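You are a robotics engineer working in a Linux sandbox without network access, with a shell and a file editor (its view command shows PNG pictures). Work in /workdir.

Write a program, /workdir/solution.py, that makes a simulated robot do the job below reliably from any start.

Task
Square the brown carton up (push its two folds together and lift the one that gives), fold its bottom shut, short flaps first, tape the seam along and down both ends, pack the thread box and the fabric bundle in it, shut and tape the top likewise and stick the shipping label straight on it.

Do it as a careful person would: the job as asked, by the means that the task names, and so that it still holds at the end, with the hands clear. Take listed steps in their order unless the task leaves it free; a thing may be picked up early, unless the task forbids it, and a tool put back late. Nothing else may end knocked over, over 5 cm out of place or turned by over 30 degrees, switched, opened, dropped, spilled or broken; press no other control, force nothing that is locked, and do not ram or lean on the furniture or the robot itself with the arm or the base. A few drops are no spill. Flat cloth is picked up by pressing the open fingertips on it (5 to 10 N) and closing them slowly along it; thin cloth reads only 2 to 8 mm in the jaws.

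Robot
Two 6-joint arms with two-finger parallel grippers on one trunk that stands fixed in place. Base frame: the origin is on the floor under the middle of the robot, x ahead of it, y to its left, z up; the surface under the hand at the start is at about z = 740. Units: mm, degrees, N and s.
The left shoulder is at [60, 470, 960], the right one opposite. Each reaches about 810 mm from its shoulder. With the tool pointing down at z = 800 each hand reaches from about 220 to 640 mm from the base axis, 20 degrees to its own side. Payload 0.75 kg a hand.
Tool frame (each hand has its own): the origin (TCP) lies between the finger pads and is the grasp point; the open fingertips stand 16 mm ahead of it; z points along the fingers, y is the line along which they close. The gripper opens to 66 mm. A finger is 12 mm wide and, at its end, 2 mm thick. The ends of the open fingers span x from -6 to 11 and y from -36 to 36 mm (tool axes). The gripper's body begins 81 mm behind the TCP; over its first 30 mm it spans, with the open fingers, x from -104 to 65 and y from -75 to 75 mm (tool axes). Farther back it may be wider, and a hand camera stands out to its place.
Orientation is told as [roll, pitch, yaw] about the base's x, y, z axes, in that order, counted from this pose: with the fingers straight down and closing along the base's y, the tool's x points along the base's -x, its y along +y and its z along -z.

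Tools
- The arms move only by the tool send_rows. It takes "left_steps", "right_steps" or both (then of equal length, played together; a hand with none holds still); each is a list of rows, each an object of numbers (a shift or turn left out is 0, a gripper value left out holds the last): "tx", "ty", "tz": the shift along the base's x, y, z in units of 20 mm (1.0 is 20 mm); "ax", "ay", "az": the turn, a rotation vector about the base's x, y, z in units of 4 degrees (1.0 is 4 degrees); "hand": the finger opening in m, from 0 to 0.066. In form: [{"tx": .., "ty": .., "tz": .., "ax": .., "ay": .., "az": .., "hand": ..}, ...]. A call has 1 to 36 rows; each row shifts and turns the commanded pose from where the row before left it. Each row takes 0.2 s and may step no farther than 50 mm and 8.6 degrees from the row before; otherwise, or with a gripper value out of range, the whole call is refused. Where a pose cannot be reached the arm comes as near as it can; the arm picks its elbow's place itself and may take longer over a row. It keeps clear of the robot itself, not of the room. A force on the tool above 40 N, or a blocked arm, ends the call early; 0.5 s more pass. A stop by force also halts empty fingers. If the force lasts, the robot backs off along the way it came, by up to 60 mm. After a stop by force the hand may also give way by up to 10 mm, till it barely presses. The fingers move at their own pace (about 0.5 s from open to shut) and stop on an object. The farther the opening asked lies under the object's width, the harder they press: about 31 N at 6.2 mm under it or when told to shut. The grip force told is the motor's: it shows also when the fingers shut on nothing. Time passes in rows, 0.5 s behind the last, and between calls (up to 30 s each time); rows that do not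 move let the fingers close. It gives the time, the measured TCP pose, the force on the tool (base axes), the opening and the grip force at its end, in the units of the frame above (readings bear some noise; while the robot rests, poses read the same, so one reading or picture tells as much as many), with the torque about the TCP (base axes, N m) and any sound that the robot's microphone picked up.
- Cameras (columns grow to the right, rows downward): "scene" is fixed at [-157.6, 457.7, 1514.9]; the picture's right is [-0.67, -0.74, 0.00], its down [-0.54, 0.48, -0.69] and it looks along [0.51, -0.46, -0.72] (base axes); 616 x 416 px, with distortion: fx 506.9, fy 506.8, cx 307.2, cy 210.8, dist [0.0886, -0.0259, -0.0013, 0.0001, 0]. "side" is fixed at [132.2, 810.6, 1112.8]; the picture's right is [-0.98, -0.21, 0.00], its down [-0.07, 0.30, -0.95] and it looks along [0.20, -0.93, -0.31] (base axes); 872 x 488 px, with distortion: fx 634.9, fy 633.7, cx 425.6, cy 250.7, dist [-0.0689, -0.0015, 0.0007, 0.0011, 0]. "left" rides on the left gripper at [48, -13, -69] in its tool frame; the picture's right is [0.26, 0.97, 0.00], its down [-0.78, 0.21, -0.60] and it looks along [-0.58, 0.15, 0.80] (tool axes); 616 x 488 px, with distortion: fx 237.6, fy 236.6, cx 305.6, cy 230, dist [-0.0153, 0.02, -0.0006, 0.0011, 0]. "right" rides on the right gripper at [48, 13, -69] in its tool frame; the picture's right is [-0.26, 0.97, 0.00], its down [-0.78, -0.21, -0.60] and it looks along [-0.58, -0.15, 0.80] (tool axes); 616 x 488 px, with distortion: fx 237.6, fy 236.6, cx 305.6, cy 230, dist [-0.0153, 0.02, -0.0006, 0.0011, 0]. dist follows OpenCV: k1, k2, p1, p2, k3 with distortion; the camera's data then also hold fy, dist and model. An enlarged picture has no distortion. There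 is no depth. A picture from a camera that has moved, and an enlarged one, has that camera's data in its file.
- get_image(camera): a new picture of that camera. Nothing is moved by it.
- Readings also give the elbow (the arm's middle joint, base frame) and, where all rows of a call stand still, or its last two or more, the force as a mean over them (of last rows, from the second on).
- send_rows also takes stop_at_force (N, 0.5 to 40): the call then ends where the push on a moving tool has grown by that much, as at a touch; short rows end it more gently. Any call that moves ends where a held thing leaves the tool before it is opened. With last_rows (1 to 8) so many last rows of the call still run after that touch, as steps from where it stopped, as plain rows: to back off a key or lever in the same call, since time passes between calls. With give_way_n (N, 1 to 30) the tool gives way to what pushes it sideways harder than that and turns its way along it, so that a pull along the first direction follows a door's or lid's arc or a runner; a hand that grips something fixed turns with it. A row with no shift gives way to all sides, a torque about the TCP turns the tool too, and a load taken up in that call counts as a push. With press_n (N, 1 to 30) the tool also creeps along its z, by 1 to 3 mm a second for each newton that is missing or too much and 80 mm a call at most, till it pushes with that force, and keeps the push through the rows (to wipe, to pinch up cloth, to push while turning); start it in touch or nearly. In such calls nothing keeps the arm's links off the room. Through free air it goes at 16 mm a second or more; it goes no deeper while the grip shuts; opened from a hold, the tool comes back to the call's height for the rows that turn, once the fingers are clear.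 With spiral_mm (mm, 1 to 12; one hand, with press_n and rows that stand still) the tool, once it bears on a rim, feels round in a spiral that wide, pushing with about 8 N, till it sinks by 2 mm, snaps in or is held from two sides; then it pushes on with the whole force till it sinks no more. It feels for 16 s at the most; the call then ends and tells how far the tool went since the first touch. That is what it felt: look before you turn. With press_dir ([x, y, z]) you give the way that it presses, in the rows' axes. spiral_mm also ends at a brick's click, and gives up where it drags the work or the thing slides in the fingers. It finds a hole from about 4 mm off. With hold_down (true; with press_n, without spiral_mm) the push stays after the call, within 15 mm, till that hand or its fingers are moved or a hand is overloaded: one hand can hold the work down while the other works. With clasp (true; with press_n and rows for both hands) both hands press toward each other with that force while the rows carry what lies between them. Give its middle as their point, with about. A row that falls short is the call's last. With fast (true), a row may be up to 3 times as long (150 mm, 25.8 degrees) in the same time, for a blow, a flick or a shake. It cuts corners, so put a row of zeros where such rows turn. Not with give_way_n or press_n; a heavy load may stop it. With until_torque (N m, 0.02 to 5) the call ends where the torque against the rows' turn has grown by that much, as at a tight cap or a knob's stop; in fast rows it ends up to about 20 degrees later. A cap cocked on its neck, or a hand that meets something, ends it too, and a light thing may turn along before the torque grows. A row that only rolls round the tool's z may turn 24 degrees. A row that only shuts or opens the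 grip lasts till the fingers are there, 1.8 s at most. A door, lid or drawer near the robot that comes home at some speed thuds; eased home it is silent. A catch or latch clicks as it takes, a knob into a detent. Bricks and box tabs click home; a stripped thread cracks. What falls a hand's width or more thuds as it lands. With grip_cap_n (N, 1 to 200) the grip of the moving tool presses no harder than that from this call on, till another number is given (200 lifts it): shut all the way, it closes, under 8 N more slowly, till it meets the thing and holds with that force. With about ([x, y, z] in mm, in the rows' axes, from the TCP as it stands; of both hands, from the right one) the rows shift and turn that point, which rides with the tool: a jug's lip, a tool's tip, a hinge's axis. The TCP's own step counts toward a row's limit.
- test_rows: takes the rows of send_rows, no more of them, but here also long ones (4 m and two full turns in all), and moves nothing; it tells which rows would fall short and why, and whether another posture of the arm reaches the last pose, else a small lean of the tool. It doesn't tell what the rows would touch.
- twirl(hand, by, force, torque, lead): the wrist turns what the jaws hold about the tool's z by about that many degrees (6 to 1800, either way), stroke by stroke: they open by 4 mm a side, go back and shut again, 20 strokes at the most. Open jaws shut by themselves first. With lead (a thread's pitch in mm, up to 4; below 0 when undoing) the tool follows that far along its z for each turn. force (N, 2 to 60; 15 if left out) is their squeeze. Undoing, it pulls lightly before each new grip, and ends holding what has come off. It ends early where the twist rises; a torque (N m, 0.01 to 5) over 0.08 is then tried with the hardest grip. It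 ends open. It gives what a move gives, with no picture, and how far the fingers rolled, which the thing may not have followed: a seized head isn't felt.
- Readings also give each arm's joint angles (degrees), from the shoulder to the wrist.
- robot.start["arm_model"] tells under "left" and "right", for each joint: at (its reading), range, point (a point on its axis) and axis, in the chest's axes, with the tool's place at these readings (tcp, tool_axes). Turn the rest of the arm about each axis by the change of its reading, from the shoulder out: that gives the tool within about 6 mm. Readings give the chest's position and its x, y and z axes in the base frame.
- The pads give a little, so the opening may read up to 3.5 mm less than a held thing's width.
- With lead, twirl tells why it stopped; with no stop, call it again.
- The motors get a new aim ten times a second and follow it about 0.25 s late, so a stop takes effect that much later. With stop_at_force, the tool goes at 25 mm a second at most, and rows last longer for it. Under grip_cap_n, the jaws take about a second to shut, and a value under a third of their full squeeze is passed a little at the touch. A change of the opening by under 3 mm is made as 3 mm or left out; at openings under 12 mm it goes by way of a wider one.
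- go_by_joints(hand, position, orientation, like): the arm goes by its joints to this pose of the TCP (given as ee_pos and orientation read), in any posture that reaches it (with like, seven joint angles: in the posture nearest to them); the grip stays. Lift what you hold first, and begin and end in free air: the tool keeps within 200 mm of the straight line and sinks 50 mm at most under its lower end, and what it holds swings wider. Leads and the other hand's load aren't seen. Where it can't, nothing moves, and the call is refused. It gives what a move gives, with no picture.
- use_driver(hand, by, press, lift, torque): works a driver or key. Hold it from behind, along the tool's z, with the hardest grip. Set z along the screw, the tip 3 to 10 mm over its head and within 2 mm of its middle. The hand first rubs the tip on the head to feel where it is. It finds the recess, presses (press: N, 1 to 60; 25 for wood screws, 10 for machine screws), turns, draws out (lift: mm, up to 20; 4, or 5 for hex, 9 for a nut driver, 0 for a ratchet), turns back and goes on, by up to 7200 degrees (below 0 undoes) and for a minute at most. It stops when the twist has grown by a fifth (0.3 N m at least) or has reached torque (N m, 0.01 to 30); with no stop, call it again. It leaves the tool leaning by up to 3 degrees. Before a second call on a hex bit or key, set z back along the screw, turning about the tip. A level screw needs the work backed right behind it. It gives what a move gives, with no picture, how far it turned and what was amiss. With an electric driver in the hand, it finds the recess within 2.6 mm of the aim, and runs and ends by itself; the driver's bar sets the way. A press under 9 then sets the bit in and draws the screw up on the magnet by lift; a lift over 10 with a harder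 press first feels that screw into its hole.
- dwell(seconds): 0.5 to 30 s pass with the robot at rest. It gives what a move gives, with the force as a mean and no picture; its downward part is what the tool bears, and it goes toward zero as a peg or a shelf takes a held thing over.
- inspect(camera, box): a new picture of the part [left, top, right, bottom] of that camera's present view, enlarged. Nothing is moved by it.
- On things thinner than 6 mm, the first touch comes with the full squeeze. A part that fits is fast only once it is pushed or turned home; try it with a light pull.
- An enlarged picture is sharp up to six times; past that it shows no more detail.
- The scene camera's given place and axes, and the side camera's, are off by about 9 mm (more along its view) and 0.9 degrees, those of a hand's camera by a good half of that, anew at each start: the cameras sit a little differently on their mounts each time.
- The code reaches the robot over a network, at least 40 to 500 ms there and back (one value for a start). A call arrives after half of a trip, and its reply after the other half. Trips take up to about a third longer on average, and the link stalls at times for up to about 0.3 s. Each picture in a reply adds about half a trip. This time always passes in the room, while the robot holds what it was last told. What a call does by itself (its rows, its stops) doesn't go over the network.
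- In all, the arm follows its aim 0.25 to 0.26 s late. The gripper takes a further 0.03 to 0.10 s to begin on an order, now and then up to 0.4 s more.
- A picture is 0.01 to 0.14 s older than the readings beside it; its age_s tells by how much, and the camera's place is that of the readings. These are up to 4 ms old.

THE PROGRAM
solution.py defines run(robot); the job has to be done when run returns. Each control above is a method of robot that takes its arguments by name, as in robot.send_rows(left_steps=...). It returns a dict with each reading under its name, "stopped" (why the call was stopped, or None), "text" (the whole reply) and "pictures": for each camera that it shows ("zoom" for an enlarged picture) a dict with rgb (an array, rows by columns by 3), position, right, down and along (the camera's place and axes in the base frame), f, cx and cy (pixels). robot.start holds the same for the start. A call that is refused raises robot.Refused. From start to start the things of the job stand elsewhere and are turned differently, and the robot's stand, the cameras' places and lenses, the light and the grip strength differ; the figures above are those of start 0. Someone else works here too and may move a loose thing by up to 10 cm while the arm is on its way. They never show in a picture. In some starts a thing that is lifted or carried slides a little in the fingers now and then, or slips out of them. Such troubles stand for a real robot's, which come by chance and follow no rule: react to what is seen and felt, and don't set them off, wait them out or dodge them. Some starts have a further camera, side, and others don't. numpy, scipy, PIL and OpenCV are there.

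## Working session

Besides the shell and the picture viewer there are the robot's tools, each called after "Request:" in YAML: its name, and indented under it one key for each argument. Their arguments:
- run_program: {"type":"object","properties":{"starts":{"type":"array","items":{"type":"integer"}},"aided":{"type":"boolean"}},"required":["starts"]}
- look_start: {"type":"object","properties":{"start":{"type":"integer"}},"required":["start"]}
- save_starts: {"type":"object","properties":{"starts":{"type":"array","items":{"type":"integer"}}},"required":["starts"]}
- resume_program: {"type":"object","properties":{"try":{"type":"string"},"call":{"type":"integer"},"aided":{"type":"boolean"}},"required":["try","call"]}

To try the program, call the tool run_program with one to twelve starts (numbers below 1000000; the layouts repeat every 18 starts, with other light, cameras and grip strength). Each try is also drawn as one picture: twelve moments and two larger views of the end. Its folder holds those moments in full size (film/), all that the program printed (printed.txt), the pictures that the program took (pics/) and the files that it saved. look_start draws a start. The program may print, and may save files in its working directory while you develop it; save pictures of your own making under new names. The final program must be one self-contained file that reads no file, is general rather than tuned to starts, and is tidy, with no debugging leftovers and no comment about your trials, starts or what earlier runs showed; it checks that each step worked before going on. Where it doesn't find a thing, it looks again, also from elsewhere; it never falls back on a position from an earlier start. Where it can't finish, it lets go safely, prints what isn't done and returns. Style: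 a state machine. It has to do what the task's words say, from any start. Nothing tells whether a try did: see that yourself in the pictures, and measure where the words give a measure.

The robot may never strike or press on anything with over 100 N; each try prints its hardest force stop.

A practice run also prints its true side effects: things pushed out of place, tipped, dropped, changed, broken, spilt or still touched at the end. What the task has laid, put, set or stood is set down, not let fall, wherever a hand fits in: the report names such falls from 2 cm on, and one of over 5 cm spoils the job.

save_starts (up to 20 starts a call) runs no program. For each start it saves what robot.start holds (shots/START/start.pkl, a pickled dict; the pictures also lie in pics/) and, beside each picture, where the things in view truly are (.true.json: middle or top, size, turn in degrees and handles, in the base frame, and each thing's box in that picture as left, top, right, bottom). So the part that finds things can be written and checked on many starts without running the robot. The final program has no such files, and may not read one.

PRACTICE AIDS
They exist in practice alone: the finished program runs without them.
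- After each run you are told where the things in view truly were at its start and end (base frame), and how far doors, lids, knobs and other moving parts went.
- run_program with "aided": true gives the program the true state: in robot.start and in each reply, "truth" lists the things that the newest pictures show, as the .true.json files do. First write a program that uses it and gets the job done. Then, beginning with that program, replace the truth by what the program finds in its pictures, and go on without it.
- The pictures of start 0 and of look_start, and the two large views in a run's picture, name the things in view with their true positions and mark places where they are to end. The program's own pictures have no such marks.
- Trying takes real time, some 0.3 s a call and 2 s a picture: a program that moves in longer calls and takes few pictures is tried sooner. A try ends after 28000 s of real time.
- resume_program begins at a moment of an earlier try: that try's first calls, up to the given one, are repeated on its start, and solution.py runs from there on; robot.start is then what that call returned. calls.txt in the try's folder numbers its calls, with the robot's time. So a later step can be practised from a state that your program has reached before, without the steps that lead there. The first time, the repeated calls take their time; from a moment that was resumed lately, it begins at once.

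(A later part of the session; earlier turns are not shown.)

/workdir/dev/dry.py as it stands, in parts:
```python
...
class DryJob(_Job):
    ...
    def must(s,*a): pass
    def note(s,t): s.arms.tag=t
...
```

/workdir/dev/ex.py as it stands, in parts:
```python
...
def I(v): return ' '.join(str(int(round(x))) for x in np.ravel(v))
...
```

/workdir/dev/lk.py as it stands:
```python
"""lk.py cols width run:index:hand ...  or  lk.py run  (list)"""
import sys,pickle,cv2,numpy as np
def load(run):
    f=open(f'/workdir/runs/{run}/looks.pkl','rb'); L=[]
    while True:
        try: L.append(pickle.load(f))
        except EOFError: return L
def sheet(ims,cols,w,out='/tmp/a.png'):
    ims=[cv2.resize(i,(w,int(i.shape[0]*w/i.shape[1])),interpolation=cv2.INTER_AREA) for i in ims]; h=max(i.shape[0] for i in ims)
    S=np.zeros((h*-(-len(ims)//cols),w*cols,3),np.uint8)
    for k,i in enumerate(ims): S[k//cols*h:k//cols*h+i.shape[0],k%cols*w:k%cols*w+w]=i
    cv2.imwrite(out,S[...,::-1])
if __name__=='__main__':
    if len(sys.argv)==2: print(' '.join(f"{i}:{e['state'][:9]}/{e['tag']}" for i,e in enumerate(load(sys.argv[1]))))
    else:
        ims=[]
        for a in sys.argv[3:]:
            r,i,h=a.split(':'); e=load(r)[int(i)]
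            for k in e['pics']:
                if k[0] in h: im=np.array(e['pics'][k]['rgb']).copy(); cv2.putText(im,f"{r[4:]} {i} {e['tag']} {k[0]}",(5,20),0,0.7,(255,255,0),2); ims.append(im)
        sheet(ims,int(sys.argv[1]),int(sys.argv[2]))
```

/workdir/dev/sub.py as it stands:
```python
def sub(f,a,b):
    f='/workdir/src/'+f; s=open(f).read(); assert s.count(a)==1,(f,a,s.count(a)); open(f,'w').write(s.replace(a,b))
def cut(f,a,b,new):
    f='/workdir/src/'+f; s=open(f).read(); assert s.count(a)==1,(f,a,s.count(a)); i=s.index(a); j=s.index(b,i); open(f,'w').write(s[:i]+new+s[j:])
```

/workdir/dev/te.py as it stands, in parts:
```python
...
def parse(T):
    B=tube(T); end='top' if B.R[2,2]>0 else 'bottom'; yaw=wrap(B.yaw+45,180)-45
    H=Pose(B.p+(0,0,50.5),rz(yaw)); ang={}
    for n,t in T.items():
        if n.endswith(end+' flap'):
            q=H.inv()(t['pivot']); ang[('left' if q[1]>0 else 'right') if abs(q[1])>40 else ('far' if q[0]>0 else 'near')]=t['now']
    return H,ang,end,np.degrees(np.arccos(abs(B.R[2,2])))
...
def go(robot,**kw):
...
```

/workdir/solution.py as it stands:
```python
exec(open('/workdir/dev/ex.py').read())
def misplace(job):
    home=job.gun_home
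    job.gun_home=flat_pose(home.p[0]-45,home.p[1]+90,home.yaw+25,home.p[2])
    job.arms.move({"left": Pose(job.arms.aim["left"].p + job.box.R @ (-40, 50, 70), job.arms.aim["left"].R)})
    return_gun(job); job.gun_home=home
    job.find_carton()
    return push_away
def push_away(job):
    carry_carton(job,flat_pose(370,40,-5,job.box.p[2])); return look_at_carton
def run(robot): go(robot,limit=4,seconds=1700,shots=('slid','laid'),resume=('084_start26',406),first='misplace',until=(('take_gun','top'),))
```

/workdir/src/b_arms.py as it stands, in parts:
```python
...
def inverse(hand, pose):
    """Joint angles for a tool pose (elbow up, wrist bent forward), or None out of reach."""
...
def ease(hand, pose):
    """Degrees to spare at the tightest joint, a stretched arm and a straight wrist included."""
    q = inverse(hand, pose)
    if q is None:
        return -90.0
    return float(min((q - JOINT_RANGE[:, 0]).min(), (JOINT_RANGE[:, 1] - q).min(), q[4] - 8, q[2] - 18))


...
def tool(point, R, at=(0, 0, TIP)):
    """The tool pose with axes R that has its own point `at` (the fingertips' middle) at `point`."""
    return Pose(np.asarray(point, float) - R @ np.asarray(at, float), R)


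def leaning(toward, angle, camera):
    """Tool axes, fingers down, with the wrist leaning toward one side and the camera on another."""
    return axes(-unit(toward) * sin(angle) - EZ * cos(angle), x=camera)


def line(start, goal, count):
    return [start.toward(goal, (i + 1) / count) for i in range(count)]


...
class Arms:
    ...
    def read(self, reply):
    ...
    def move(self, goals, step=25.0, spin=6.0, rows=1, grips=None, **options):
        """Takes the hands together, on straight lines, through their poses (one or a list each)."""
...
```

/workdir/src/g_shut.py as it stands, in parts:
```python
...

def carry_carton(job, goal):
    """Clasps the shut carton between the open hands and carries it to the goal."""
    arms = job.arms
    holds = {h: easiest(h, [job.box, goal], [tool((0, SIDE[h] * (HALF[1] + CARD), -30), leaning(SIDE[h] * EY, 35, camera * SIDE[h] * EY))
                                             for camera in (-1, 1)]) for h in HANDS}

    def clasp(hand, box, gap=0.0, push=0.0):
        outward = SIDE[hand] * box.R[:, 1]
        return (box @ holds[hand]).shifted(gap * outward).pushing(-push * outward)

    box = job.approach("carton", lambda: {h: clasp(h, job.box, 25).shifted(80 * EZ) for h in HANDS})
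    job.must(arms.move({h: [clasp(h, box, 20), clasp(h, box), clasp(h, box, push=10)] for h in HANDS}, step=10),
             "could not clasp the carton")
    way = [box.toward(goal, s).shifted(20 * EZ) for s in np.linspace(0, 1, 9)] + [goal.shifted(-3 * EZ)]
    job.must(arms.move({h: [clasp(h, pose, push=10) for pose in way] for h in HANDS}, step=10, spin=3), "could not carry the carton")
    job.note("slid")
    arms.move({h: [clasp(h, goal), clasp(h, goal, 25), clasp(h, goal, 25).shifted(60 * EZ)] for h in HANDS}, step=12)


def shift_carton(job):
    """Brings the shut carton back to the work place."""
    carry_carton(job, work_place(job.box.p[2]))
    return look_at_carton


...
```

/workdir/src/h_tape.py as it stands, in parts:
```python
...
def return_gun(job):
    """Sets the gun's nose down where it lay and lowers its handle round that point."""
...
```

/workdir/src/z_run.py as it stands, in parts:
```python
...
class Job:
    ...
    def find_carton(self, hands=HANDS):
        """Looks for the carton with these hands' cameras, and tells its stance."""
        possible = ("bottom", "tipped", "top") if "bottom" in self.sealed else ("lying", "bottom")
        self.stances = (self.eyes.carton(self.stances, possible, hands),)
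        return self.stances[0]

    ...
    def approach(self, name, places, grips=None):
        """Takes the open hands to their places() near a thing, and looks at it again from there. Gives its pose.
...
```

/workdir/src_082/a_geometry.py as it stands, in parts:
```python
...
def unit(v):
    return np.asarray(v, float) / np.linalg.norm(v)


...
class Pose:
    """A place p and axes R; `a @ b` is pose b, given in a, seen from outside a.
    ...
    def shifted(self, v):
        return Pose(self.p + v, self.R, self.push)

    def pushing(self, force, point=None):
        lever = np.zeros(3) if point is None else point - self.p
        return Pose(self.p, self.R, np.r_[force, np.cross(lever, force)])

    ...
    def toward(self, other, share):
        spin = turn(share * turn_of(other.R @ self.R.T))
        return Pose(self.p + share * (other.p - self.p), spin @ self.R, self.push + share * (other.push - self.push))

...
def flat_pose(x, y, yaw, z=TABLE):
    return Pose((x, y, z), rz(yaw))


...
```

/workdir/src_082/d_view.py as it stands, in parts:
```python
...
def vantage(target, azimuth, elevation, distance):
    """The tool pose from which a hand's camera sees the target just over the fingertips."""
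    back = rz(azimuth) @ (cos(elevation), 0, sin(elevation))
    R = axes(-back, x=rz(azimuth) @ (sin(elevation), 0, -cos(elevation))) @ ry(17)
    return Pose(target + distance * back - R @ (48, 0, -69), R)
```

Request:
resume_program:
  try: "084_start26"
  call: 406
  aided: true

```text
start 26: the program ran to its end; ended at 1086 s after 81 calls; force stops 0; side effects: mo carton back top is still touched; mo carton front top is still touched; picture: runs/086_start26/film.png
truly, at the start (base frame, mm): brown carton middle [445.0, 10.0, 742.0], turned -90.0 degrees; thread box middle [351.0, 240.0, 762.0], turned 161.0 degrees; brown carton inside top [400.0, 10.0, 818.0], turned -90.0 degrees; fabric bundle middle [565.0, -490.0, 759.0], turned 2.0 degrees; shipping label middle [585.0, 275.0, 815.0], turned -90.0 degrees; brown carton back bottom flap middle [356.0, -140.0, 751.0], turned to 0.0 degrees (shut 90.0, open 0.0); brown carton right bottom flap middle [360.0, -170.0, 744.0], turned to -0.0 degrees (shut 90.0, open 0.0); brown carton back wall middle [445.0, -140.0, 751.0], turned to 178.0 degrees (shut 90.0, open 0.0); brown carton right wall middle [445.0, -170.0, 744.0], turned to 2.0 degrees (shut 90.0, open 0.0); brown carton front bottom flap middle [356.0, 10.0, 742.0], turned to 0.0 degrees (shut 90.0, open 0.0); brown carton left bottom flap middle [360.0, 40.0, 748.0], turned to 0.0 degrees (shut 90.0, open 0.0); brown carton back top flap middle [534.0, -140.0, 751.0], turned to 0.0 degrees (shut 90.0, open 0.0); brown carton left wall middle [445.0, 40.0, 748.0], turned to 2.0 degrees (shut 90.0, open 0.0); brown carton front top flap middle [534.0, 10.0, 742.0], turned to 0.0 degrees (shut 90.0, open 0.0); brown carton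 left top flap middle [530.0, 40.0, 748.0], turned to 0.0 degrees (shut 90.0, open 0.0); red tape gun middle [474.0, -366.0, 769.0], turned 10.0 degrees
truly, at the end (base frame, mm): brown carton middle [399.0, -116.0, 792.0], turned 157.0 degrees; thread box middle [410.0, -87.0, 769.0], turned 161.0 degrees; brown carton inside top [429.0, -46.0, 748.0], turned 157.0 degrees; fabric bundle middle [442.0, -6.0, 766.0], turned -24.0 degrees; shipping label middle [585.0, 275.0, 815.0], turned -90.0 degrees; brown carton right top flap middle [367.0, -21.0, 839.0], turned to 90.0 degrees (shut 90.0, open 0.0); brown carton front top flap middle [414.0, -81.0, 843.0], turned to 90.3 degrees (shut 90.0, open 0.0); brown carton back top flap middle [448.0, -12.0, 843.0], turned to 90.3 degrees (shut 90.0, open 0.0); brown carton right wall middle [333.0, -5.0, 792.0], turned to 91.7 degrees (shut 90.0, open 0.0); brown carton left top flap middle [495.0, -72.0, 839.0], turned to 90.0 degrees (shut 90.0, open 0.0); brown carton back wall middle [463.0, 24.0, 792.0], turned to 88.3 degrees (shut 90.0, open 0.0); brown carton front bottom flap middle [414.0, -81.0, 742.0], turned to 90.0 degrees (shut 90.0, open 0.0); brown carton back bottom flap middle [448.0, -12.0, 742.0], turned to 90.0 degrees (shut 90.0, open 0.0); brown carton left bottom flap middle [495.0, -72.0, 745.0], turned to 89.7 degrees (shut 90.0, open 0.0); brown carton left wall middle [530.0, -88.0, 792.0], turned to 91.7 degrees (shut 90.0, open 0.0); red tape gun middle [471.0, -376.0, 769.0], turned 0.0 degrees
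truly, parts that move: brown carton back bottom flap turns from 90 (shut) to 0 (open) degrees: 0 at the start, 0 to 90 on the way, 90 at the end; brown carton right bottom flap turns from 90 (shut) to 0 (open) degrees: -0 at the start, -0 to -0 on the way, -0 at the end; brown carton back wall turns from 90 (shut) to 0 (open) degrees: 178 at the start, 88.2 to 178 on the way, 88.3 at the end; brown carton right wall turns from 90 (shut) to 0 (open) degrees: 2 at the start, 2 to 91.8 on the way, 91.7 at the end; brown carton front bottom flap turns from 90 (shut) to 0 (open) degrees: 0 at the start, 0 to 90 on the way, 90 at the end; brown carton left bottom flap turns from 90 (shut) to 0 (open) degrees: 0 at the start, 0 to 89.7 on the way, 89.7 at the end; brown carton back top flap turns from 90 (shut) to 0 (open) degrees: 0 at the start, 0 to 90.3 on the way, 90.3 at the end; brown carton left wall turns from 90 (shut) to 0 (open) degrees: 2 at the start, 2 to 91.8 on the way, 91.7 at the end
```

```bash
cd /workdir; cut -c1-170 runs/086_start26/log.txt
```

```text
restored line_up_gun off ['0 0 0', '0 0 0']
== misplace # 0 t 889
  over#5 | l tip 375 25 923 lead 1 -1 -1 F 3 -4 -4 g66 | r tip 461 -296 917 lead -1 -1 0 F -10 -5 -3 g22
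  down#7 | l tip 376 25 924 lead 0 -1 -2 F 2 -4 -4 g66 | r tip 395 -330 760 lead -5 2 -4 F 2 -1 15 g22
  laid#9 | l tip 376 26 924 lead 0 -2 -3 F 1 -4 -3 g66 | r tip 387 -333 882 lead -2 2 4 F -1 0 -8 g50
   L0 top 421 -45 -21 88 53 52 83 81 f0.95/190 | T 410 -43 -21 92 53 53 88 88
== push_away # 15 t 925
   L1 top 418 -44 -21 88 51 52 83 83 f0.84/212 | T 410 -43 -21 92 53 53 88 88
  approached#20 | l tip 455 52 896 lead 0 1 -2 F 14 -10 -1 g66 | r tip 382 -140 893 lead -1 0 1 F 1 -1 4 g66
  slid#22 | l tip 380 124 810 lead -3 -6 1 F 4 16 3 g66 | r tip 366 -47 806 lead -3 9 5 F -2 -22 6 g66
== look_at_carton # 25 t 953
   L2 top 439 34 -5 88 53 52 43 81 f0.97/226 | T 430 34 -5 92 53 53 88 88
== fetch_gun # 28 t 959
   L3 tape g 427 -286 35 f0.92/110 | T 421 -283 35
   L4 tape g 426 -287 35 f0.95/188 | T 421 -283 35
  approached#36 | l tip 279 101 1122 lead 2 1 -6 F 3 -4 1 g66 | r tip 398 -327 824 lead 0 0 0 F 10 4 -5 g56
  gripped#38 | l tip 278 101 1123 lead 2 1 -6 F 1 -4 0 g66 | r tip 396 -327 757 lead 1 0 1 F -5 -2 5 g22
  up#40 | l tip 278 101 1124 lead 2 0 -7 F 2 -4 1 g66 | r tip 397 -327 988 lead 0 0 1 F 3 2 -11 g22
   L5 gun alpha 52 tcp -61 -18 1 centre 419 -290 958 | T [415.0, -287.0, 959.0]
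== return_gun # 42 t 994
  over#46 | l tip 278 102 1125 lead 2 0 -9 F 2 -2 1 g66 | r tip 502 -396 918 lead -2 0 0 F -13 -2 -4 g22
  down#48 | l tip 278 102 1125 lead 2 0 -9 F 0 -2 0 g66 | r tip 426 -394 759 lead -3 -1 -3 F 3 -1 11 g22
  laid#50 | l tip 278 102 1125 lead 2 0 -9 F 1 -3 2 g66 | r tip 417 -394 883 lead 0 -2 3 F -1 1 -7 g50
== look_at_carton # 52 t 1018
   L6 top 440 35 -5 88 53 52 79 81 f0.97/209 | T 430 34 -5 92 53 53 88 88
== shift_carton # 57 t 1027
   L7 top 436 33 -5 88 51 51 79 83 f0.90/211 | T 430 34 -5 92 53 53 88 88
  approached#62 | l tip 446 136 896 lead -1 1 -2 F 13 -6 -3 g66 | r tip 428 -70 893 lead -1 0 1 F 13 10 -2 g66
  slid#64 | l tip 456 40 810 lead -7 -10 1 F 5 18 2 g66 | r tip 388 -117 809 lead -1 2 3 F -2 -12 5 g66
== look_at_carton # 67 t 1054
   L8 top 440 -47 -23 88 53 51 84 90 f0.98/223 | T 431 -46 -23 92 53 53 88 88
== hold_shut # 71 t 1062
   L9 top 439 -48 -23 88 53 54 86 89 f0.93/223 | T 431 -46 -23 92 53 53 88 88
  approached#76 | l tip 420 -48 926 lead 2 0 0 F -4 12 1 g66 | r tip 482 -92 924 lead -1 1 -1 F 8 7 -2 g0
== hand_over # 77 t 1078
  held#79 | l tip 418 -50 850 lead 3 2 1 F -2 4 24 g66 | r tip 464 -127 919 lead 2 -1 -1 F 13 10 -1 g0
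   L10 top 440 -47 -23 89 87 88 36 90 f0.94/76 | T 431 -46 -23 92 90 90 90 90
== take_gun # 81 t 1085
STOPPED
```

View /workdir/runs/086_start26/film.png

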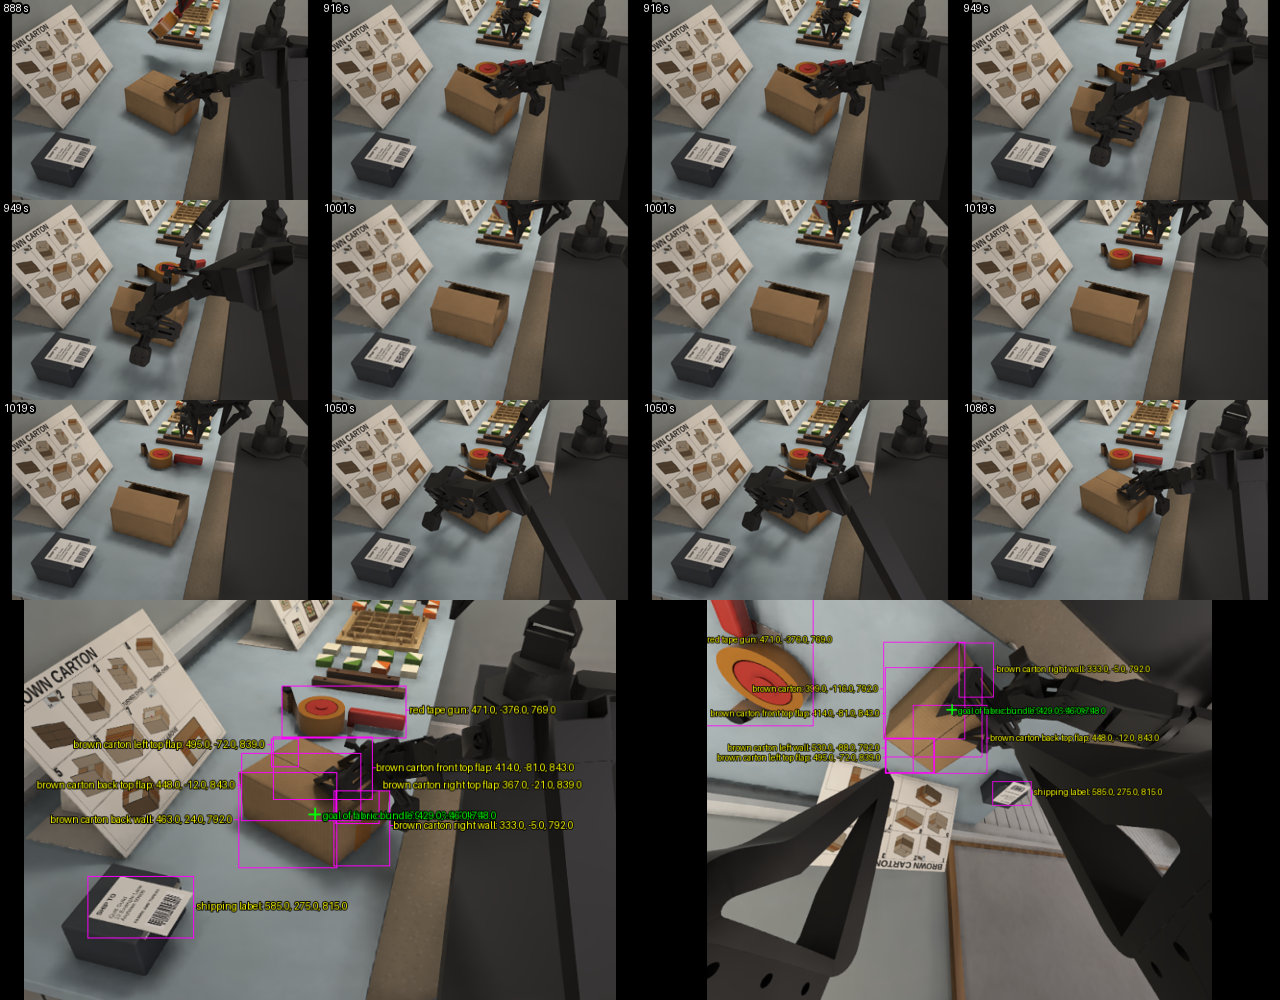

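```bash
cd /workdir; ls runs/086_start26/ runs/086_start26/pics | tr '\n' ' '; sed -n 18,26p runs/086_start26/calls.txt | cut -c1-200; cat dev/mont.py; cat dev/tp.py
```

```text
runs/086_start26/: calls.pkl calls.txt film film.png log.txt looks.pkl pics printed.txt solution.py states.pkl  runs/086_start26/pics: 458_right.json 458_right.png 468_scene.json 468_scene.png 469_zoom.json 469_zoom.png 472_left.json 472_left.png 473_right.json 473_right.png 476_left.json 476_left.png 477_right.json 477_right.png 481_scene.json 481_scene.png 482_zoom.json 482_zoom.png 485_left.json 485_left.png 486_right.json 486_right.png 489_right.json 489_right.png 492_right.json 492_right.png 499_right.json 499_right.png 510_scene.json 510_scene.png 511_zoom.json 511_zoom.png 515_left.json 515_left.png 516_right.json 516_right.png 519_left.json 519_left.png 520_right.json 520_right.png 524_scene.json 524_scene.png 525_zoom.json 525_zoom.png 529_left.json 529_left.png 530_right.json 530_right.png 532_left.json 532_left.png 533_right.json 533_right.png 540_right.json 540_right.png 18 33.0 s get_image
19 38.4 s send_rows
20 39.6 s send_rows
21 40.0 s get_image
22 40.8 s get_image
23 42.7 s send_rows
24 44.0 s send_rows
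25 45.1 s send_rows
26 46.2 s send_rows
#!/usr/bin/env python3
"""mont.py out cols width files..."""
import sys,cv2,numpy as np,os
def mont(files,cols,w,out='/tmp/a.png'):
    ims=[]
    for f in files:
        im=cv2.imread(f) if isinstance(f,str) else f
        im=cv2.resize(im,(w,int(im.shape[0]*w/im.shape[1])),interpolation=cv2.INTER_AREA if w<im.shape[1] else cv2.INTER_CUBIC)
        if isinstance(f,str): cv2.putText(im,os.path.basename(f)[:-4],(3,14),0,0.5,(0,255,255),1)
        ims.append(im)
    rows=[]
    for i in range(0,len(ims),cols):
        r=ims[i:i+cols]; h=max(x.shape[0] for x in r)
        r=[cv2.copyMakeBorder(x,0,h-x.shape[0],0,0,0) for x in r]
        r=np.hstack(r); r=cv2.copyMakeBorder(r,0,0,0,cols*w-r.shape[1],0); rows.append(r)
    cv2.imwrite(out,np.vstack(rows))
if __name__=='__main__':
    mont(sys.argv[3:],int(sys.argv[1]),int(sys.argv[2]))
"""tp.py run a b : true roller pose in the carton frame at each call"""
exec(open('/workdir/dev/vz.py').read())
def rd(o,h): return Pose(o[h+'_ee_pos'],Rotation.from_euler('xyz',o[h+'_orientation'],degrees=True).as_matrix()@DOWN)
def rows(run,a,b,C=None):
    C=C or xl.load('/workdir/runs/'+run); B=None; B0=None
    for i in range(a,min(b,len(C))):
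        n,kw,o=C[i]
        if n!='send_rows': continue
        T={t['name']:t for t in o['truth']}; t=T.get('red tape gun')
        try: B=parse(T)[0]
        except Exception: pass
        if not t or B is None: continue
        B0=B0 or B
        d=B.R.T@(vec(*t['centre'])-vec(*t['handles'][0])); c=B.inv()(t['centre'])
        psi=np.degrees(np.arctan2(-d[0],-d[2]))+10.4; side=np.degrees(np.arcsin(d[1]/np.linalg.norm(d)))
        r=c+rx(side)@ry(psi)@NOSE_DOWN@ROLLER
        m=B0.inv()@B
        yield i,o,r,psi,side,f"{i} roller {I(r-(0,0,CARD))} psi {psi:.0f} side {side:.0f} g{o['right_grip_width']} tq{np.linalg.norm(o['right_ft_torque']):.1f} box {I(m.p)} {m.yaw:.0f} {o.get('heard') or ''} {(o['stopped'] or '')[:50]}"
if __name__=='__main__' and len(sys.argv)>3:
    for k in range(1,len(sys.argv),3):
        print(sys.argv[k])
        for *_,s in rows(sys.argv[k],int(sys.argv[k+1]),int(sys.argv[k+2])): print(' ',s)
```

```bash
cd /workdir; python3 dev/mont.py 2 560 runs/086_start26/pics/{482,525}_zoom.png runs/086_start26/pics/{476_left,477_right}.png
python3 - <<'E'
exec(open('/workdir/dev/vz.py').read())
C=xl.load('/workdir/runs/086_start26')
for i in list(range(18,26))+list(range(60,68)):
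    n,kw,o=C[i]
    if n!='send_rows': continue
    T={t['name']:t for t in o.get('truth',[])}
    try: H,ang,end,tilt=parse(T); s=I(H.p)+f' yaw {H.yaw:.0f} tilt {tilt:.1f}'
    except Exception as e: s='?'
    print(i,len(kw['left_steps']),o['left_ee_pos'],o['right_ee_pos'],o['left_orientation'],o['right_orientation'],s,o.get('heard'))
E
```

```text
20 3 [449.5, 66.3, 900.0] [371.6, -150.1, 901.0] [3.3, 33.1, 69.6] [-0.3, 34.1, -109.3] 410 -43 842 yaw -21 tilt 0.0 None
21 16 [447.3, 50.7, 818.1] [380.0, -131.6, 819.0] [2.6, 32.6, 69.2] [0.2, 33.7, -108.5] 412 -40 842 yaw -21 tilt 0.0 None
22 21 [368.2, 134.2, 817.9] [358.0, -58.3, 814.7] [3.0, 33.4, 84.3] [-0.7, 33.4, -93.4] 430 34 842 yaw -5 tilt 0.0 None
25 12 [368.5, 154.0, 881.7] [353.5, -74.7, 880.7] [2.9, 33.6, 84.1] [-0.4, 34.1, -93.0] 430 34 842 yaw -5 tilt 0.0 None
62 3 [436.4, 148.3, 901.5] [420.5, -80.5, 900.3] [3.3, 33.4, 85.0] [-0.5, 34.1, -93.5] 430 34 842 yaw -5 tilt 0.0 None
63 15 [436.5, 129.6, 819.5] [424.4, -62.7, 816.2] [2.4, 33.2, 84.4] [-0.2, 33.6, -93.1] 430 35 842 yaw -5 tilt 0.0 None
64 21 [449.2, 54.5, 814.7] [376.8, -126.8, 817.2] [3.5, 32.4, 67.8] [0.4, 34.0, -110.2] 432 -44 842 yaw -22 tilt 0.0 None
67 12 [452.5, 68.3, 880.3] [365.2, -148.6, 877.6] [3.2, 33.0, 67.5] [-0.5, 33.9, -111.1] 431 -46 842 yaw -23 tilt 0.0 None
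```

View /tmp/a.png

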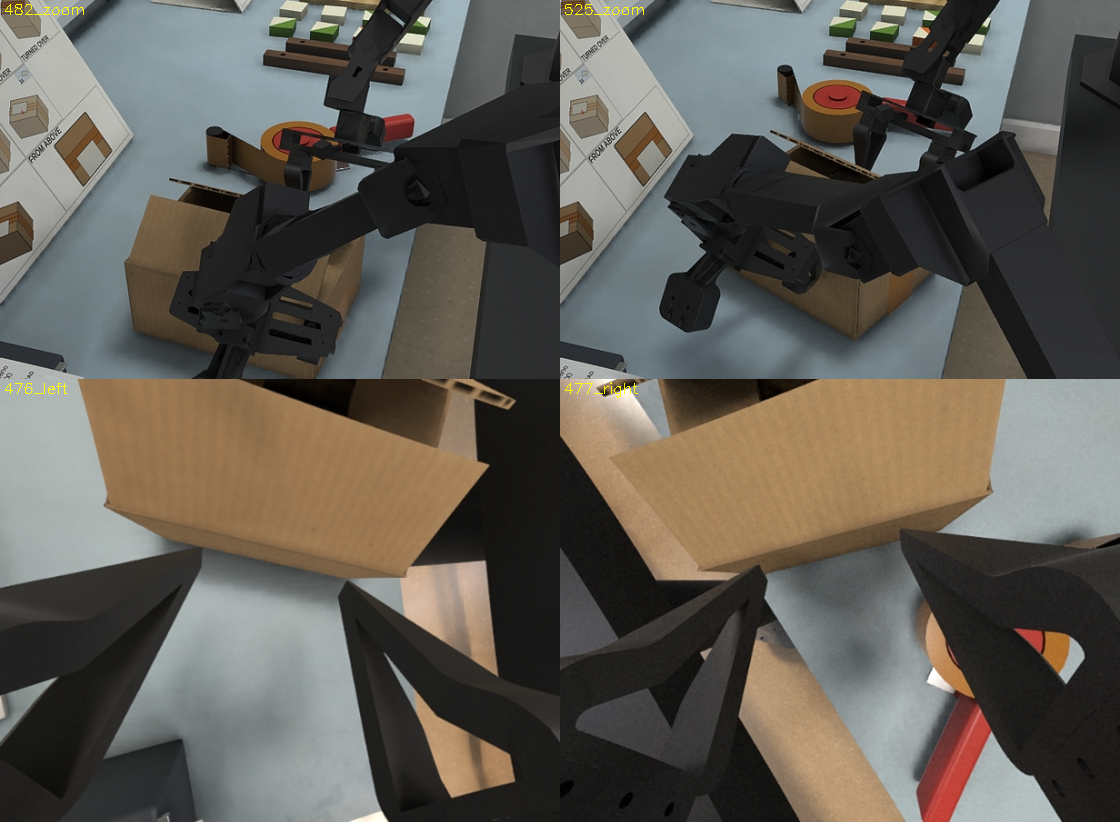

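```bash
cd /workdir; cat dev/sub.py; python3 - <<'E'
exec(open('/workdir/dev/sub.py').read())
cut('src/g_shut.py','def carry_carton(job, goal):','def shift_carton(job):','''def slide_carton(job, goal):
    """Takes two opposite corners of the shut carton between the open fingers, and slides it to the goal."""
    arms = job.arms

    def astride(hand, box, gap=0.0, push=0.0):
        side = SIDE[hand]
        corner, outward = side * vec(-HALF[0] - CARD, HALF[1] + CARD, 0), side * unit((-1, 1, 0))
        hold = tool(corner + (gap - WIDE / 2) * outward - 35 * EZ, leaning(side * EY, 20, outward))
        return (box @ hold).pushing(-push * box.R @ unit(corner))

    box = job.approach("carton", lambda: {h: astride(h, job.box, 25).shifted(85 * EZ) for h in HANDS})
    job.must(arms.move({h: [astride(h, box, 20), astride(h, box), astride(h, box, push=7)] for h in HANDS}, step=10),
             "could not take the carton")
    job.must(arms.move({h: [astride(h, pose, push=7) for pose in line(box, goal, 8)] for h in HANDS}, step=10, spin=3),
             "could not slide the carton")
    job.note("slid")
    arms.move({h: [astride(h, goal), astride(h, goal, 25), astride(h, goal, 25).shifted(70 * EZ)] for h in HANDS}, step=12)


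''')
E
sed -i 's/carry_carton/slide_carton/g' src/*.py solution.py; grep -n "slide_carton" src/*.py; python3 - <<'E'
exec(open('/workdir/dev/ex.py').read())
def astride(hand, box, gap=0.0,lean=20):
    side = SIDE[hand]
    corner, outward = side * vec(-HALF[0] - CARD, HALF[1] + CARD, 0), side * unit((-1, 1, 0))
    return box @ tool(corner + (gap - WIDE / 2) * outward - 35 * EZ, leaning(side * EY, lean, outward))
for z in (844.5,916):
  for x,y,a in ((418,-42,-23),(350,30,-23),(450,40,-23),(380,-70,-23),(480,-40,-23),(418,-42,5),(418,-42,-50),(340,-60,-10),(420,-120,-23)):
    b=flat_pose(x,y,a,z); print(z,x,y,a,[(round(ease(h,astride(h,b))),round(ease(h,astride(h,b,25).shifted(85*EZ)))) for h in HANDS], I(inverse('right',astride('right',b)) if inverse('right',astride('right',b)) is not None else []))
E
```

```text
def sub(f,a,b):
    f='/workdir/src/'+f; s=open(f).read(); assert s.count(a)==1,(f,a,s.count(a)); open(f,'w').write(s.replace(a,b))
def cut(f,a,b,new):
    f='/workdir/src/'+f; s=open(f).read(); assert s.count(a)==1,(f,a,s.count(a)); i=s.index(a); j=s.index(b,i); open(f,'w').write(s[:i]+new+s[j:])
src/g_shut.py:166:def slide_carton(job, goal):
src/g_shut.py:187:    slide_carton(job, work_place(job.box.p[2]))
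src/h_tape.py:89:        slide_carton(job, max(goals, key=lambda goal: goal.gap(gun_grip(lying))[0]))
844.5 418 -42 -23 [(33, 44), (34, 43)] 36 35 87 16 42 -88
844.5 350 30 -23 [(34, 46), (31, 42)] 48 34 88 10 39 -73
844.5 450 40 -23 [(38, 49), (21, 28)] 41 49 60 11 53 -78
844.5 380 -70 -23 [(33, 45), (28, 41)] 35 28 101 18 36 -91
844.5 480 -40 -23 [(25, 36), (26, 32)] 32 44 69 15 51 -90
844.5 418 -42 5 [(33, 42), (21, 24)] 34 49 61 20 62 -116
844.5 418 -42 -50 [(23, 32), (23, 35)] 42 27 103 -1 31 -44
844.5 340 -60 -10 [(32, 42), (31, 45)] 38 29 99 21 39 -104
844.5 420 -120 -23 [(21, 32), (31, 44)] 27 29 99 20 39 -101
916 418 -42 -23 [(39, 48), (41, 47)] 36 29 83 13 52 -85
916 350 30 -23 [(45, 58), (41, 49)] 48 28 84 9 49 -71
916 450 40 -23 [(45, 52), (25, 26)] 41 45 54 10 63 -76
916 380 -70 -23 [(39, 49), (39, 53)] 35 20 97 14 47 -87
916 480 -40 -23 [(30, 38), (31, 34)] 32 39 65 13 60 -87
916 418 -42 5 [(42, 52), (26, 17)] 34 44 55 18 71 -112
916 418 -42 -50 [(27, 32), (34, 47)] 42 19 99 -1 42 -45
916 340 -60 -10 [(42, 54), (42, 54)] 38 21 95 17 50 -98
916 420 -120 -23 [(25, 34), (41, 54)] 27 22 95 17 49 -96Traceback (most recent call last):
  File "<stdin>", line 2, in <module>
  File "<string>", line 4, in cut
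FileNotFoundError: [Errno 2] No such file or directory: '/workdir/src/src/g_shut.py'
```

```bash
cd /workdir; python3 - <<'E'
exec(open('/workdir/dev/sub.py').read())
cut('g_shut.py','def slide_carton(job, goal):','def shift_carton(job):','''def carry_carton(job, goal):
    """Takes two opposite corners of the shut carton between the open fingers, and carries it to the goal."""
    arms = job.arms

    def astride(hand, box, gap=0.0, push=0.0):
        side = SIDE[hand]
        corner, outward = side * vec(-HALF[0] - CARD, HALF[1] + CARD, 0), side * unit((-1, 1, 0))
        hold = tool(corner + (gap - WIDE / 2) * outward - 35 * EZ, leaning(side * EY, 20, outward))
        return (box @ hold).pushing(-push * box.R @ unit(corner))

    box = job.approach("carton", lambda: {h: astride(h, job.box, 25).shifted(85 * EZ) for h in HANDS})
    job.must(arms.move({h: [astride(h, box, 20), astride(h, box), astride(h, box, push=8)] for h in HANDS}, step=10),
             "could not take the carton")
    way = [box.toward(goal, s).shifted(12 * EZ) for s in np.linspace(0, 1, 9)] + [goal.shifted(-3 * EZ)]
    job.must(arms.move({h: [astride(h, pose, push=8) for pose in way] for h in HANDS}, step=10, spin=3), "could not carry the carton")
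    job.note("slid")
    arms.move({h: [astride(h, goal), astride(h, goal, 25), astride(h, goal, 25).shifted(70 * EZ)] for h in HANDS}, step=12)


''')
E
sed -i 's/slide_carton/carry_carton/g' src/*.py
cat > solution.py <<'E'
exec(open('/workdir/dev/ex.py').read())
def misplace(job):
    job.arms.move({"left": Pose(job.arms.aim["left"].p + job.box.R @ (-40, 50, 70), job.arms.aim["left"].R)})
    return_gun(job)
    job.find_carton()
    return push_away
def push_away(job):
    carry_carton(job,flat_pose(350,30,-5,job.box.p[2])); return look_at_carton
def run(robot): go(robot,limit=4,seconds=1700,shots=('slid',),resume=('084_start26',406),first='misplace',until=(('hold_shut','top'),))
E
```

```text
(no output)
```

Request:
resume_program:
  try: "084_start26"
  call: 406
  aided: true

```text
start 26: the program ran to its end; ended at 985 s after 41 calls; force stops 0; side effects: none; picture: runs/087_start26/film.png
truly, at the start (base frame, mm): brown carton middle [445.0, 10.0, 742.0], turned -90.0 degrees; thread box middle [351.0, 240.0, 762.0], turned 161.0 degrees; brown carton inside top [400.0, 10.0, 818.0], turned -90.0 degrees; fabric bundle middle [565.0, -490.0, 759.0], turned 2.0 degrees; shipping label middle [585.0, 275.0, 815.0], turned -90.0 degrees; brown carton back bottom flap middle [356.0, -140.0, 751.0], turned to 0.0 degrees (shut 90.0, open 0.0); brown carton right bottom flap middle [360.0, -170.0, 744.0], turned to -0.0 degrees (shut 90.0, open 0.0); brown carton back wall middle [445.0, -140.0, 751.0], turned to 178.0 degrees (shut 90.0, open 0.0); brown carton right wall middle [445.0, -170.0, 744.0], turned to 2.0 degrees (shut 90.0, open 0.0); brown carton front bottom flap middle [356.0, 10.0, 742.0], turned to 0.0 degrees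 (shut 90.0, open 0.0); brown carton left bottom flap middle [360.0, 40.0, 748.0], turned to 0.0 degrees (shut 90.0, open 0.0); brown carton back top flap middle [534.0, -140.0, 751.0], turned to 0.0 degrees (shut 90.0, open 0.0); brown carton left wall middle [445.0, 40.0, 748.0], turned to 2.0 degrees (shut 90.0, open 0.0); brown carton front top flap middle [534.0, 10.0, 742.0], turned to 0.0 degrees (shut 90.0, open 0.0); brown carton left top flap middle [530.0, 40.0, 748.0], turned to 0.0 degrees (shut 90.0, open 0.0); red tape gun middle [474.0, -366.0, 769.0], turned 10.0 degrees
truly, at the end (base frame, mm): brown carton middle [379.0, -114.0, 792.0], turned 159.0 degrees; thread box middle [389.0, -84.0, 769.0], turned 162.0 degrees; fabric bundle middle [420.0, -3.0, 766.0], turned -23.0 degrees; shipping label middle [585.0, 275.0, 815.0], turned -90.0 degrees; brown carton front top flap middle [391.0, -86.0, 866.0], turned to 52.7 degrees (shut 90.0, open 0.0); brown carton right top flap middle [346.0, -20.0, 840.0], turned to 88.6 degrees (shut 90.0, open 0.0); brown carton back top flap middle [429.0, -1.0, 866.0], turned to 52.7 degrees (shut 90.0, open 0.0); brown carton right wall middle [311.0, -4.0, 792.0], turned to 91.9 degrees (shut 90.0, open 0.0); brown carton left top flap middle [474.0, -67.0, 840.0], turned to 88.6 degrees (shut 90.0, open 0.0); brown carton back wall middle [440.0, 27.0, 792.0], turned to 88.1 degrees (shut 90.0, open 0.0); brown carton front bottom flap middle [393.0, -78.0, 742.0], turned to 90.0 degrees (shut 90.0, open 0.0); brown carton left wall middle [509.0, -82.0, 792.0], turned to 91.9 degrees (shut 90.0, open 0.0); brown carton back bottom flap middle [426.0, -8.0, 742.0], turned to 90.0 degrees (shut 90.0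, open 0.0); brown carton left bottom flap middle [474.0, -67.0, 745.0], turned to 89.7 degrees (shut 90.0, open 0.0)
truly, parts that move: brown carton back bottom flap turns from 90 (shut) to 0 (open) degrees: 0 at the start, 0 to 90 on the way, 90 at the end; brown carton right bottom flap turns from 90 (shut) to 0 (open) degrees: -0 at the start, -0 to 89.7 on the way, 89.7 at the end; brown carton back wall turns from 90 (shut) to 0 (open) degrees: 178 at the start, 88.1 to 178 on the way, 88.1 at the end; brown carton right wall turns from 90 (shut) to 0 (open) degrees: 2 at the start, 2 to 91.9 on the way, 91.9 at the end; brown carton front bottom flap turns from 90 (shut) to 0 (open) degrees: 0 at the start, 0 to 90 on the way, 90 at the end; brown carton left bottom flap turns from 90 (shut) to 0 (open) degrees: 0 at the start, 0 to 89.7 on the way, 89.7 at the end; brown carton back top flap turns from 90 (shut) to 0 (open) degrees: 0 at the start, 0 to 90.3 on the way, 52.7 at the end; brown carton left wall turns from 90 (shut) to 0 (open) degrees: 2 at the start, 2 to 91.9 on the way, 91.9 at the end
```

```bash
cd /workdir; cut -c1-170 runs/087_start26/log.txt
```

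```text
restored line_up_gun off ['0 0 0', '0 0 0']
== misplace # 0 t 889
  over#5 | l tip 375 25 922 lead 1 -1 -1 F 2 -5 -4 g66 | r tip 501 -397 917 lead -1 0 1 F -14 -2 -4 g22
  down#7 | l tip 376 25 923 lead 0 -1 -2 F 2 -4 -4 g66 | r tip 428 -395 761 lead -5 -1 -5 F 1 -1 18 g22
  laid#9 | l tip 375 25 924 lead 1 -1 -3 F 3 -4 -3 g66 | r tip 418 -394 881 lead -1 -1 4 F 0 0 -8 g50
   L0 top 421 -45 -21 88 53 53 81 81 f0.98/199 | T 410 -43 -21 92 53 53 88 88
== push_away # 13 t 922
   L1 top 420 -44 -20 88 52 52 82 83 f0.85/114 | T 410 -43 -21 92 53 53 88 88
  approached#18 | l tip 348 59 895 lead 1 1 0 F 8 -7 -2 g66 | r tip 491 -150 892 lead 0 1 2 F -14 -8 -1 g66
  slid#20 | l tip 268 90 810 lead 2 2 -3 F -8 10 13 g66 | r tip 435 -40 808 lead -5 8 -2 F 6 -15 9 g66
== look_at_carton # 23 t 947
   L2 top 351 27 -5 88 52 53 80 80 f0.98/232 | T 342 28 -4 92 53 53 89 89
== shift_carton # 26 t 952
   L3 top 351 29 -5 88 52 54 80 81 f0.77/115 | T 342 28 -4 92 53 53 89 89
  approached#32 | l tip 254 108 894 lead 1 2 1 F 3 -5 -5 g66 | r tip 448 -51 894 lead 0 -1 0 F 16 15 -1 g66
  slid#34 | l tip 358 41 811 lead 3 1 -5 F -11 14 10 g66 | r tip 480 -132 810 lead -5 6 -3 F 9 -11 9 g66
== look_at_carton # 37 t 978
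   L4 top 420 -45 -22 88 53 52 81 81 f0.98/198 | T 410 -44 -22 92 53 53 89 89
== hold_shut # 41 t 984
STOPPED
```

```bash
cd /workdir; cat dev/obst.py | head -40; python3 - <<'E'
exec(open('/workdir/dev/ex.py').read())
for z,x0,y0 in ((916,396,-50),(844.5,418,-42)):
  for az,el,d in ((55,45,260),(45,50,240),(50,55,240),(60,40,260),(40,55,220),(55,50,220)):
    out=[]
    for dx,dy,a in ((0,0,-23),(45,0,-23),(0,45,-23),(-40,0,-23),(0,0,-8),(0,0,-38),(30,30,-10)):
        b=flat_pose(x0+dx,y0+dy,a,z); P=vantage(b((HALF[0]-20,0,-30)),a-az,el,d); out.append(round(ease('right',P)))
    b=flat_pose(x0,y0,-23,z); P=vantage(b((HALF[0]-20,0,-30)),-23-az,el,d); cam=P((48,0,-69)); o=P(HAND_OUTLINE)
    v=unit(b.inv()(cam)-(108.5,0,-25))
    print(z,az,el,d,out,'cam',I(cam),'maxx',I(o[o[:,0].argmax()]),'minz',I(o[:,2].min()),'cos %.2f'%v[0])
E
```

```text
exec(open('/workdir/dev/ex.py').read()); exec(open('/workdir/dev/hand.py').read())
TB=[(261,295,-78),(454,324,162),(337,265,-45),(416,289,-97),(401,275,-87),(403,295,-28),(564,232,-7),(398,299,-66),(351,240,161),(341,289,-83),(379,229,172),(363,278,-160),(359,307,-58),(456,277,-112),(523,310,-128),(324,261,-130),(334,281,-111),(356,289,165)]
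FD=[(511,275,-90),(507,278,-56),(639,274,-100),(611,275,-90),(687,254,-72)]
GN=[(374,-366,10),(473,-332,-14),(452,-366,9),(453,-343,15),(474,-366,10),(470,-341,11)]
def obstacles(tb=True):
    o={'table':(Pose(),(200,-900,600),(900,900,740)),'platform':(Pose(),(-300,-700,600),(170,700,833)),'leaflet':(Pose((607,-65,740),ry(30)),(0,-210,0),(5,210,300))}
    if tb: o.update({f'T{i}':(flat_pose(*t),(-63,-26,0),(63,26,44)) for i,t in enumerate(TB)})
    o.update({f'F{i}':(flat_pose(*t),(-60,-90,0),(60,59,76)) for i,t in enumerate(FD)})
    for i,t in enumerate(GN): o.update({f'G{i}{k[0]}':v for k,v in gunparts(flat_pose(*t,769)).items()})
    return o
def worstclear(h,poses,things,w=66,below=20,fingers=False):
    out={}
    for p in poses:
        for k,v in clear(h,p,things,w,fingers,below).items(): out[k]=min(v,out.get(k,99))
    return out
916 55 45 260 [39, 20, 33, 44, -90, 53, -90] cam 512 -263 1070 maxx 585 -245 1113 minz 1015 cos 0.33
916 45 50 240 [23, -90, -4, 36, -90, 44, -90] cam 532 -226 1070 maxx 599 -192 1113 minz 1008 cos 0.38
916 50 55 240 [24, -90, -3, 37, -90, 43, -90] cam 514 -215 1083 maxx 583 -183 1125 minz 1015 cos 0.28
916 60 40 260 [47, 37, 44, 51, 21, 57, -90] cam 499 -281 1053 maxx 573 -273 1097 minz 1005 cos 0.31
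916 40 55 220 [11, -90, -90, 33, -90, 40, -90] cam 532 -196 1066 maxx 594 -152 1109 minz 999 cos 0.35
916 55 50 220 [39, 16, 28, 47, -90, 51, -90] cam 504 -222 1055 maxx 576 -199 1098 minz 993 cos 0.28
844.5 55 45 260 [35, 23, 31, 43, -90, 50, -90] cam 534 -255 998 maxx 607 -237 1042 minz 943 cos 0.33
844.5 45 50 240 [25, -90, 6, 35, -90, 41, -90] cam 554 -218 998 maxx 621 -184 1041 minz 937 cos 0.38
844.5 50 55 240 [28, -90, 10, 37, -90, 41, -90] cam 536 -207 1011 maxx 605 -175 1053 minz 944 cos 0.28
844.5 60 40 260 [40, 30, 36, 47, 21, 48, -90] cam 521 -273 982 maxx 595 -265 1025 minz 934 cos 0.31
844.5 40 55 220 [15, -90, -90, 31, -90, 35, -90] cam 554 -188 995 maxx 616 -144 1037 minz 927 cos 0.35
844.5 55 50 220 [32, 18, 26, 40, -2, 44, -90] cam 526 -214 983 maxx 598 -191 1026 minz 922 cos 0.28
```

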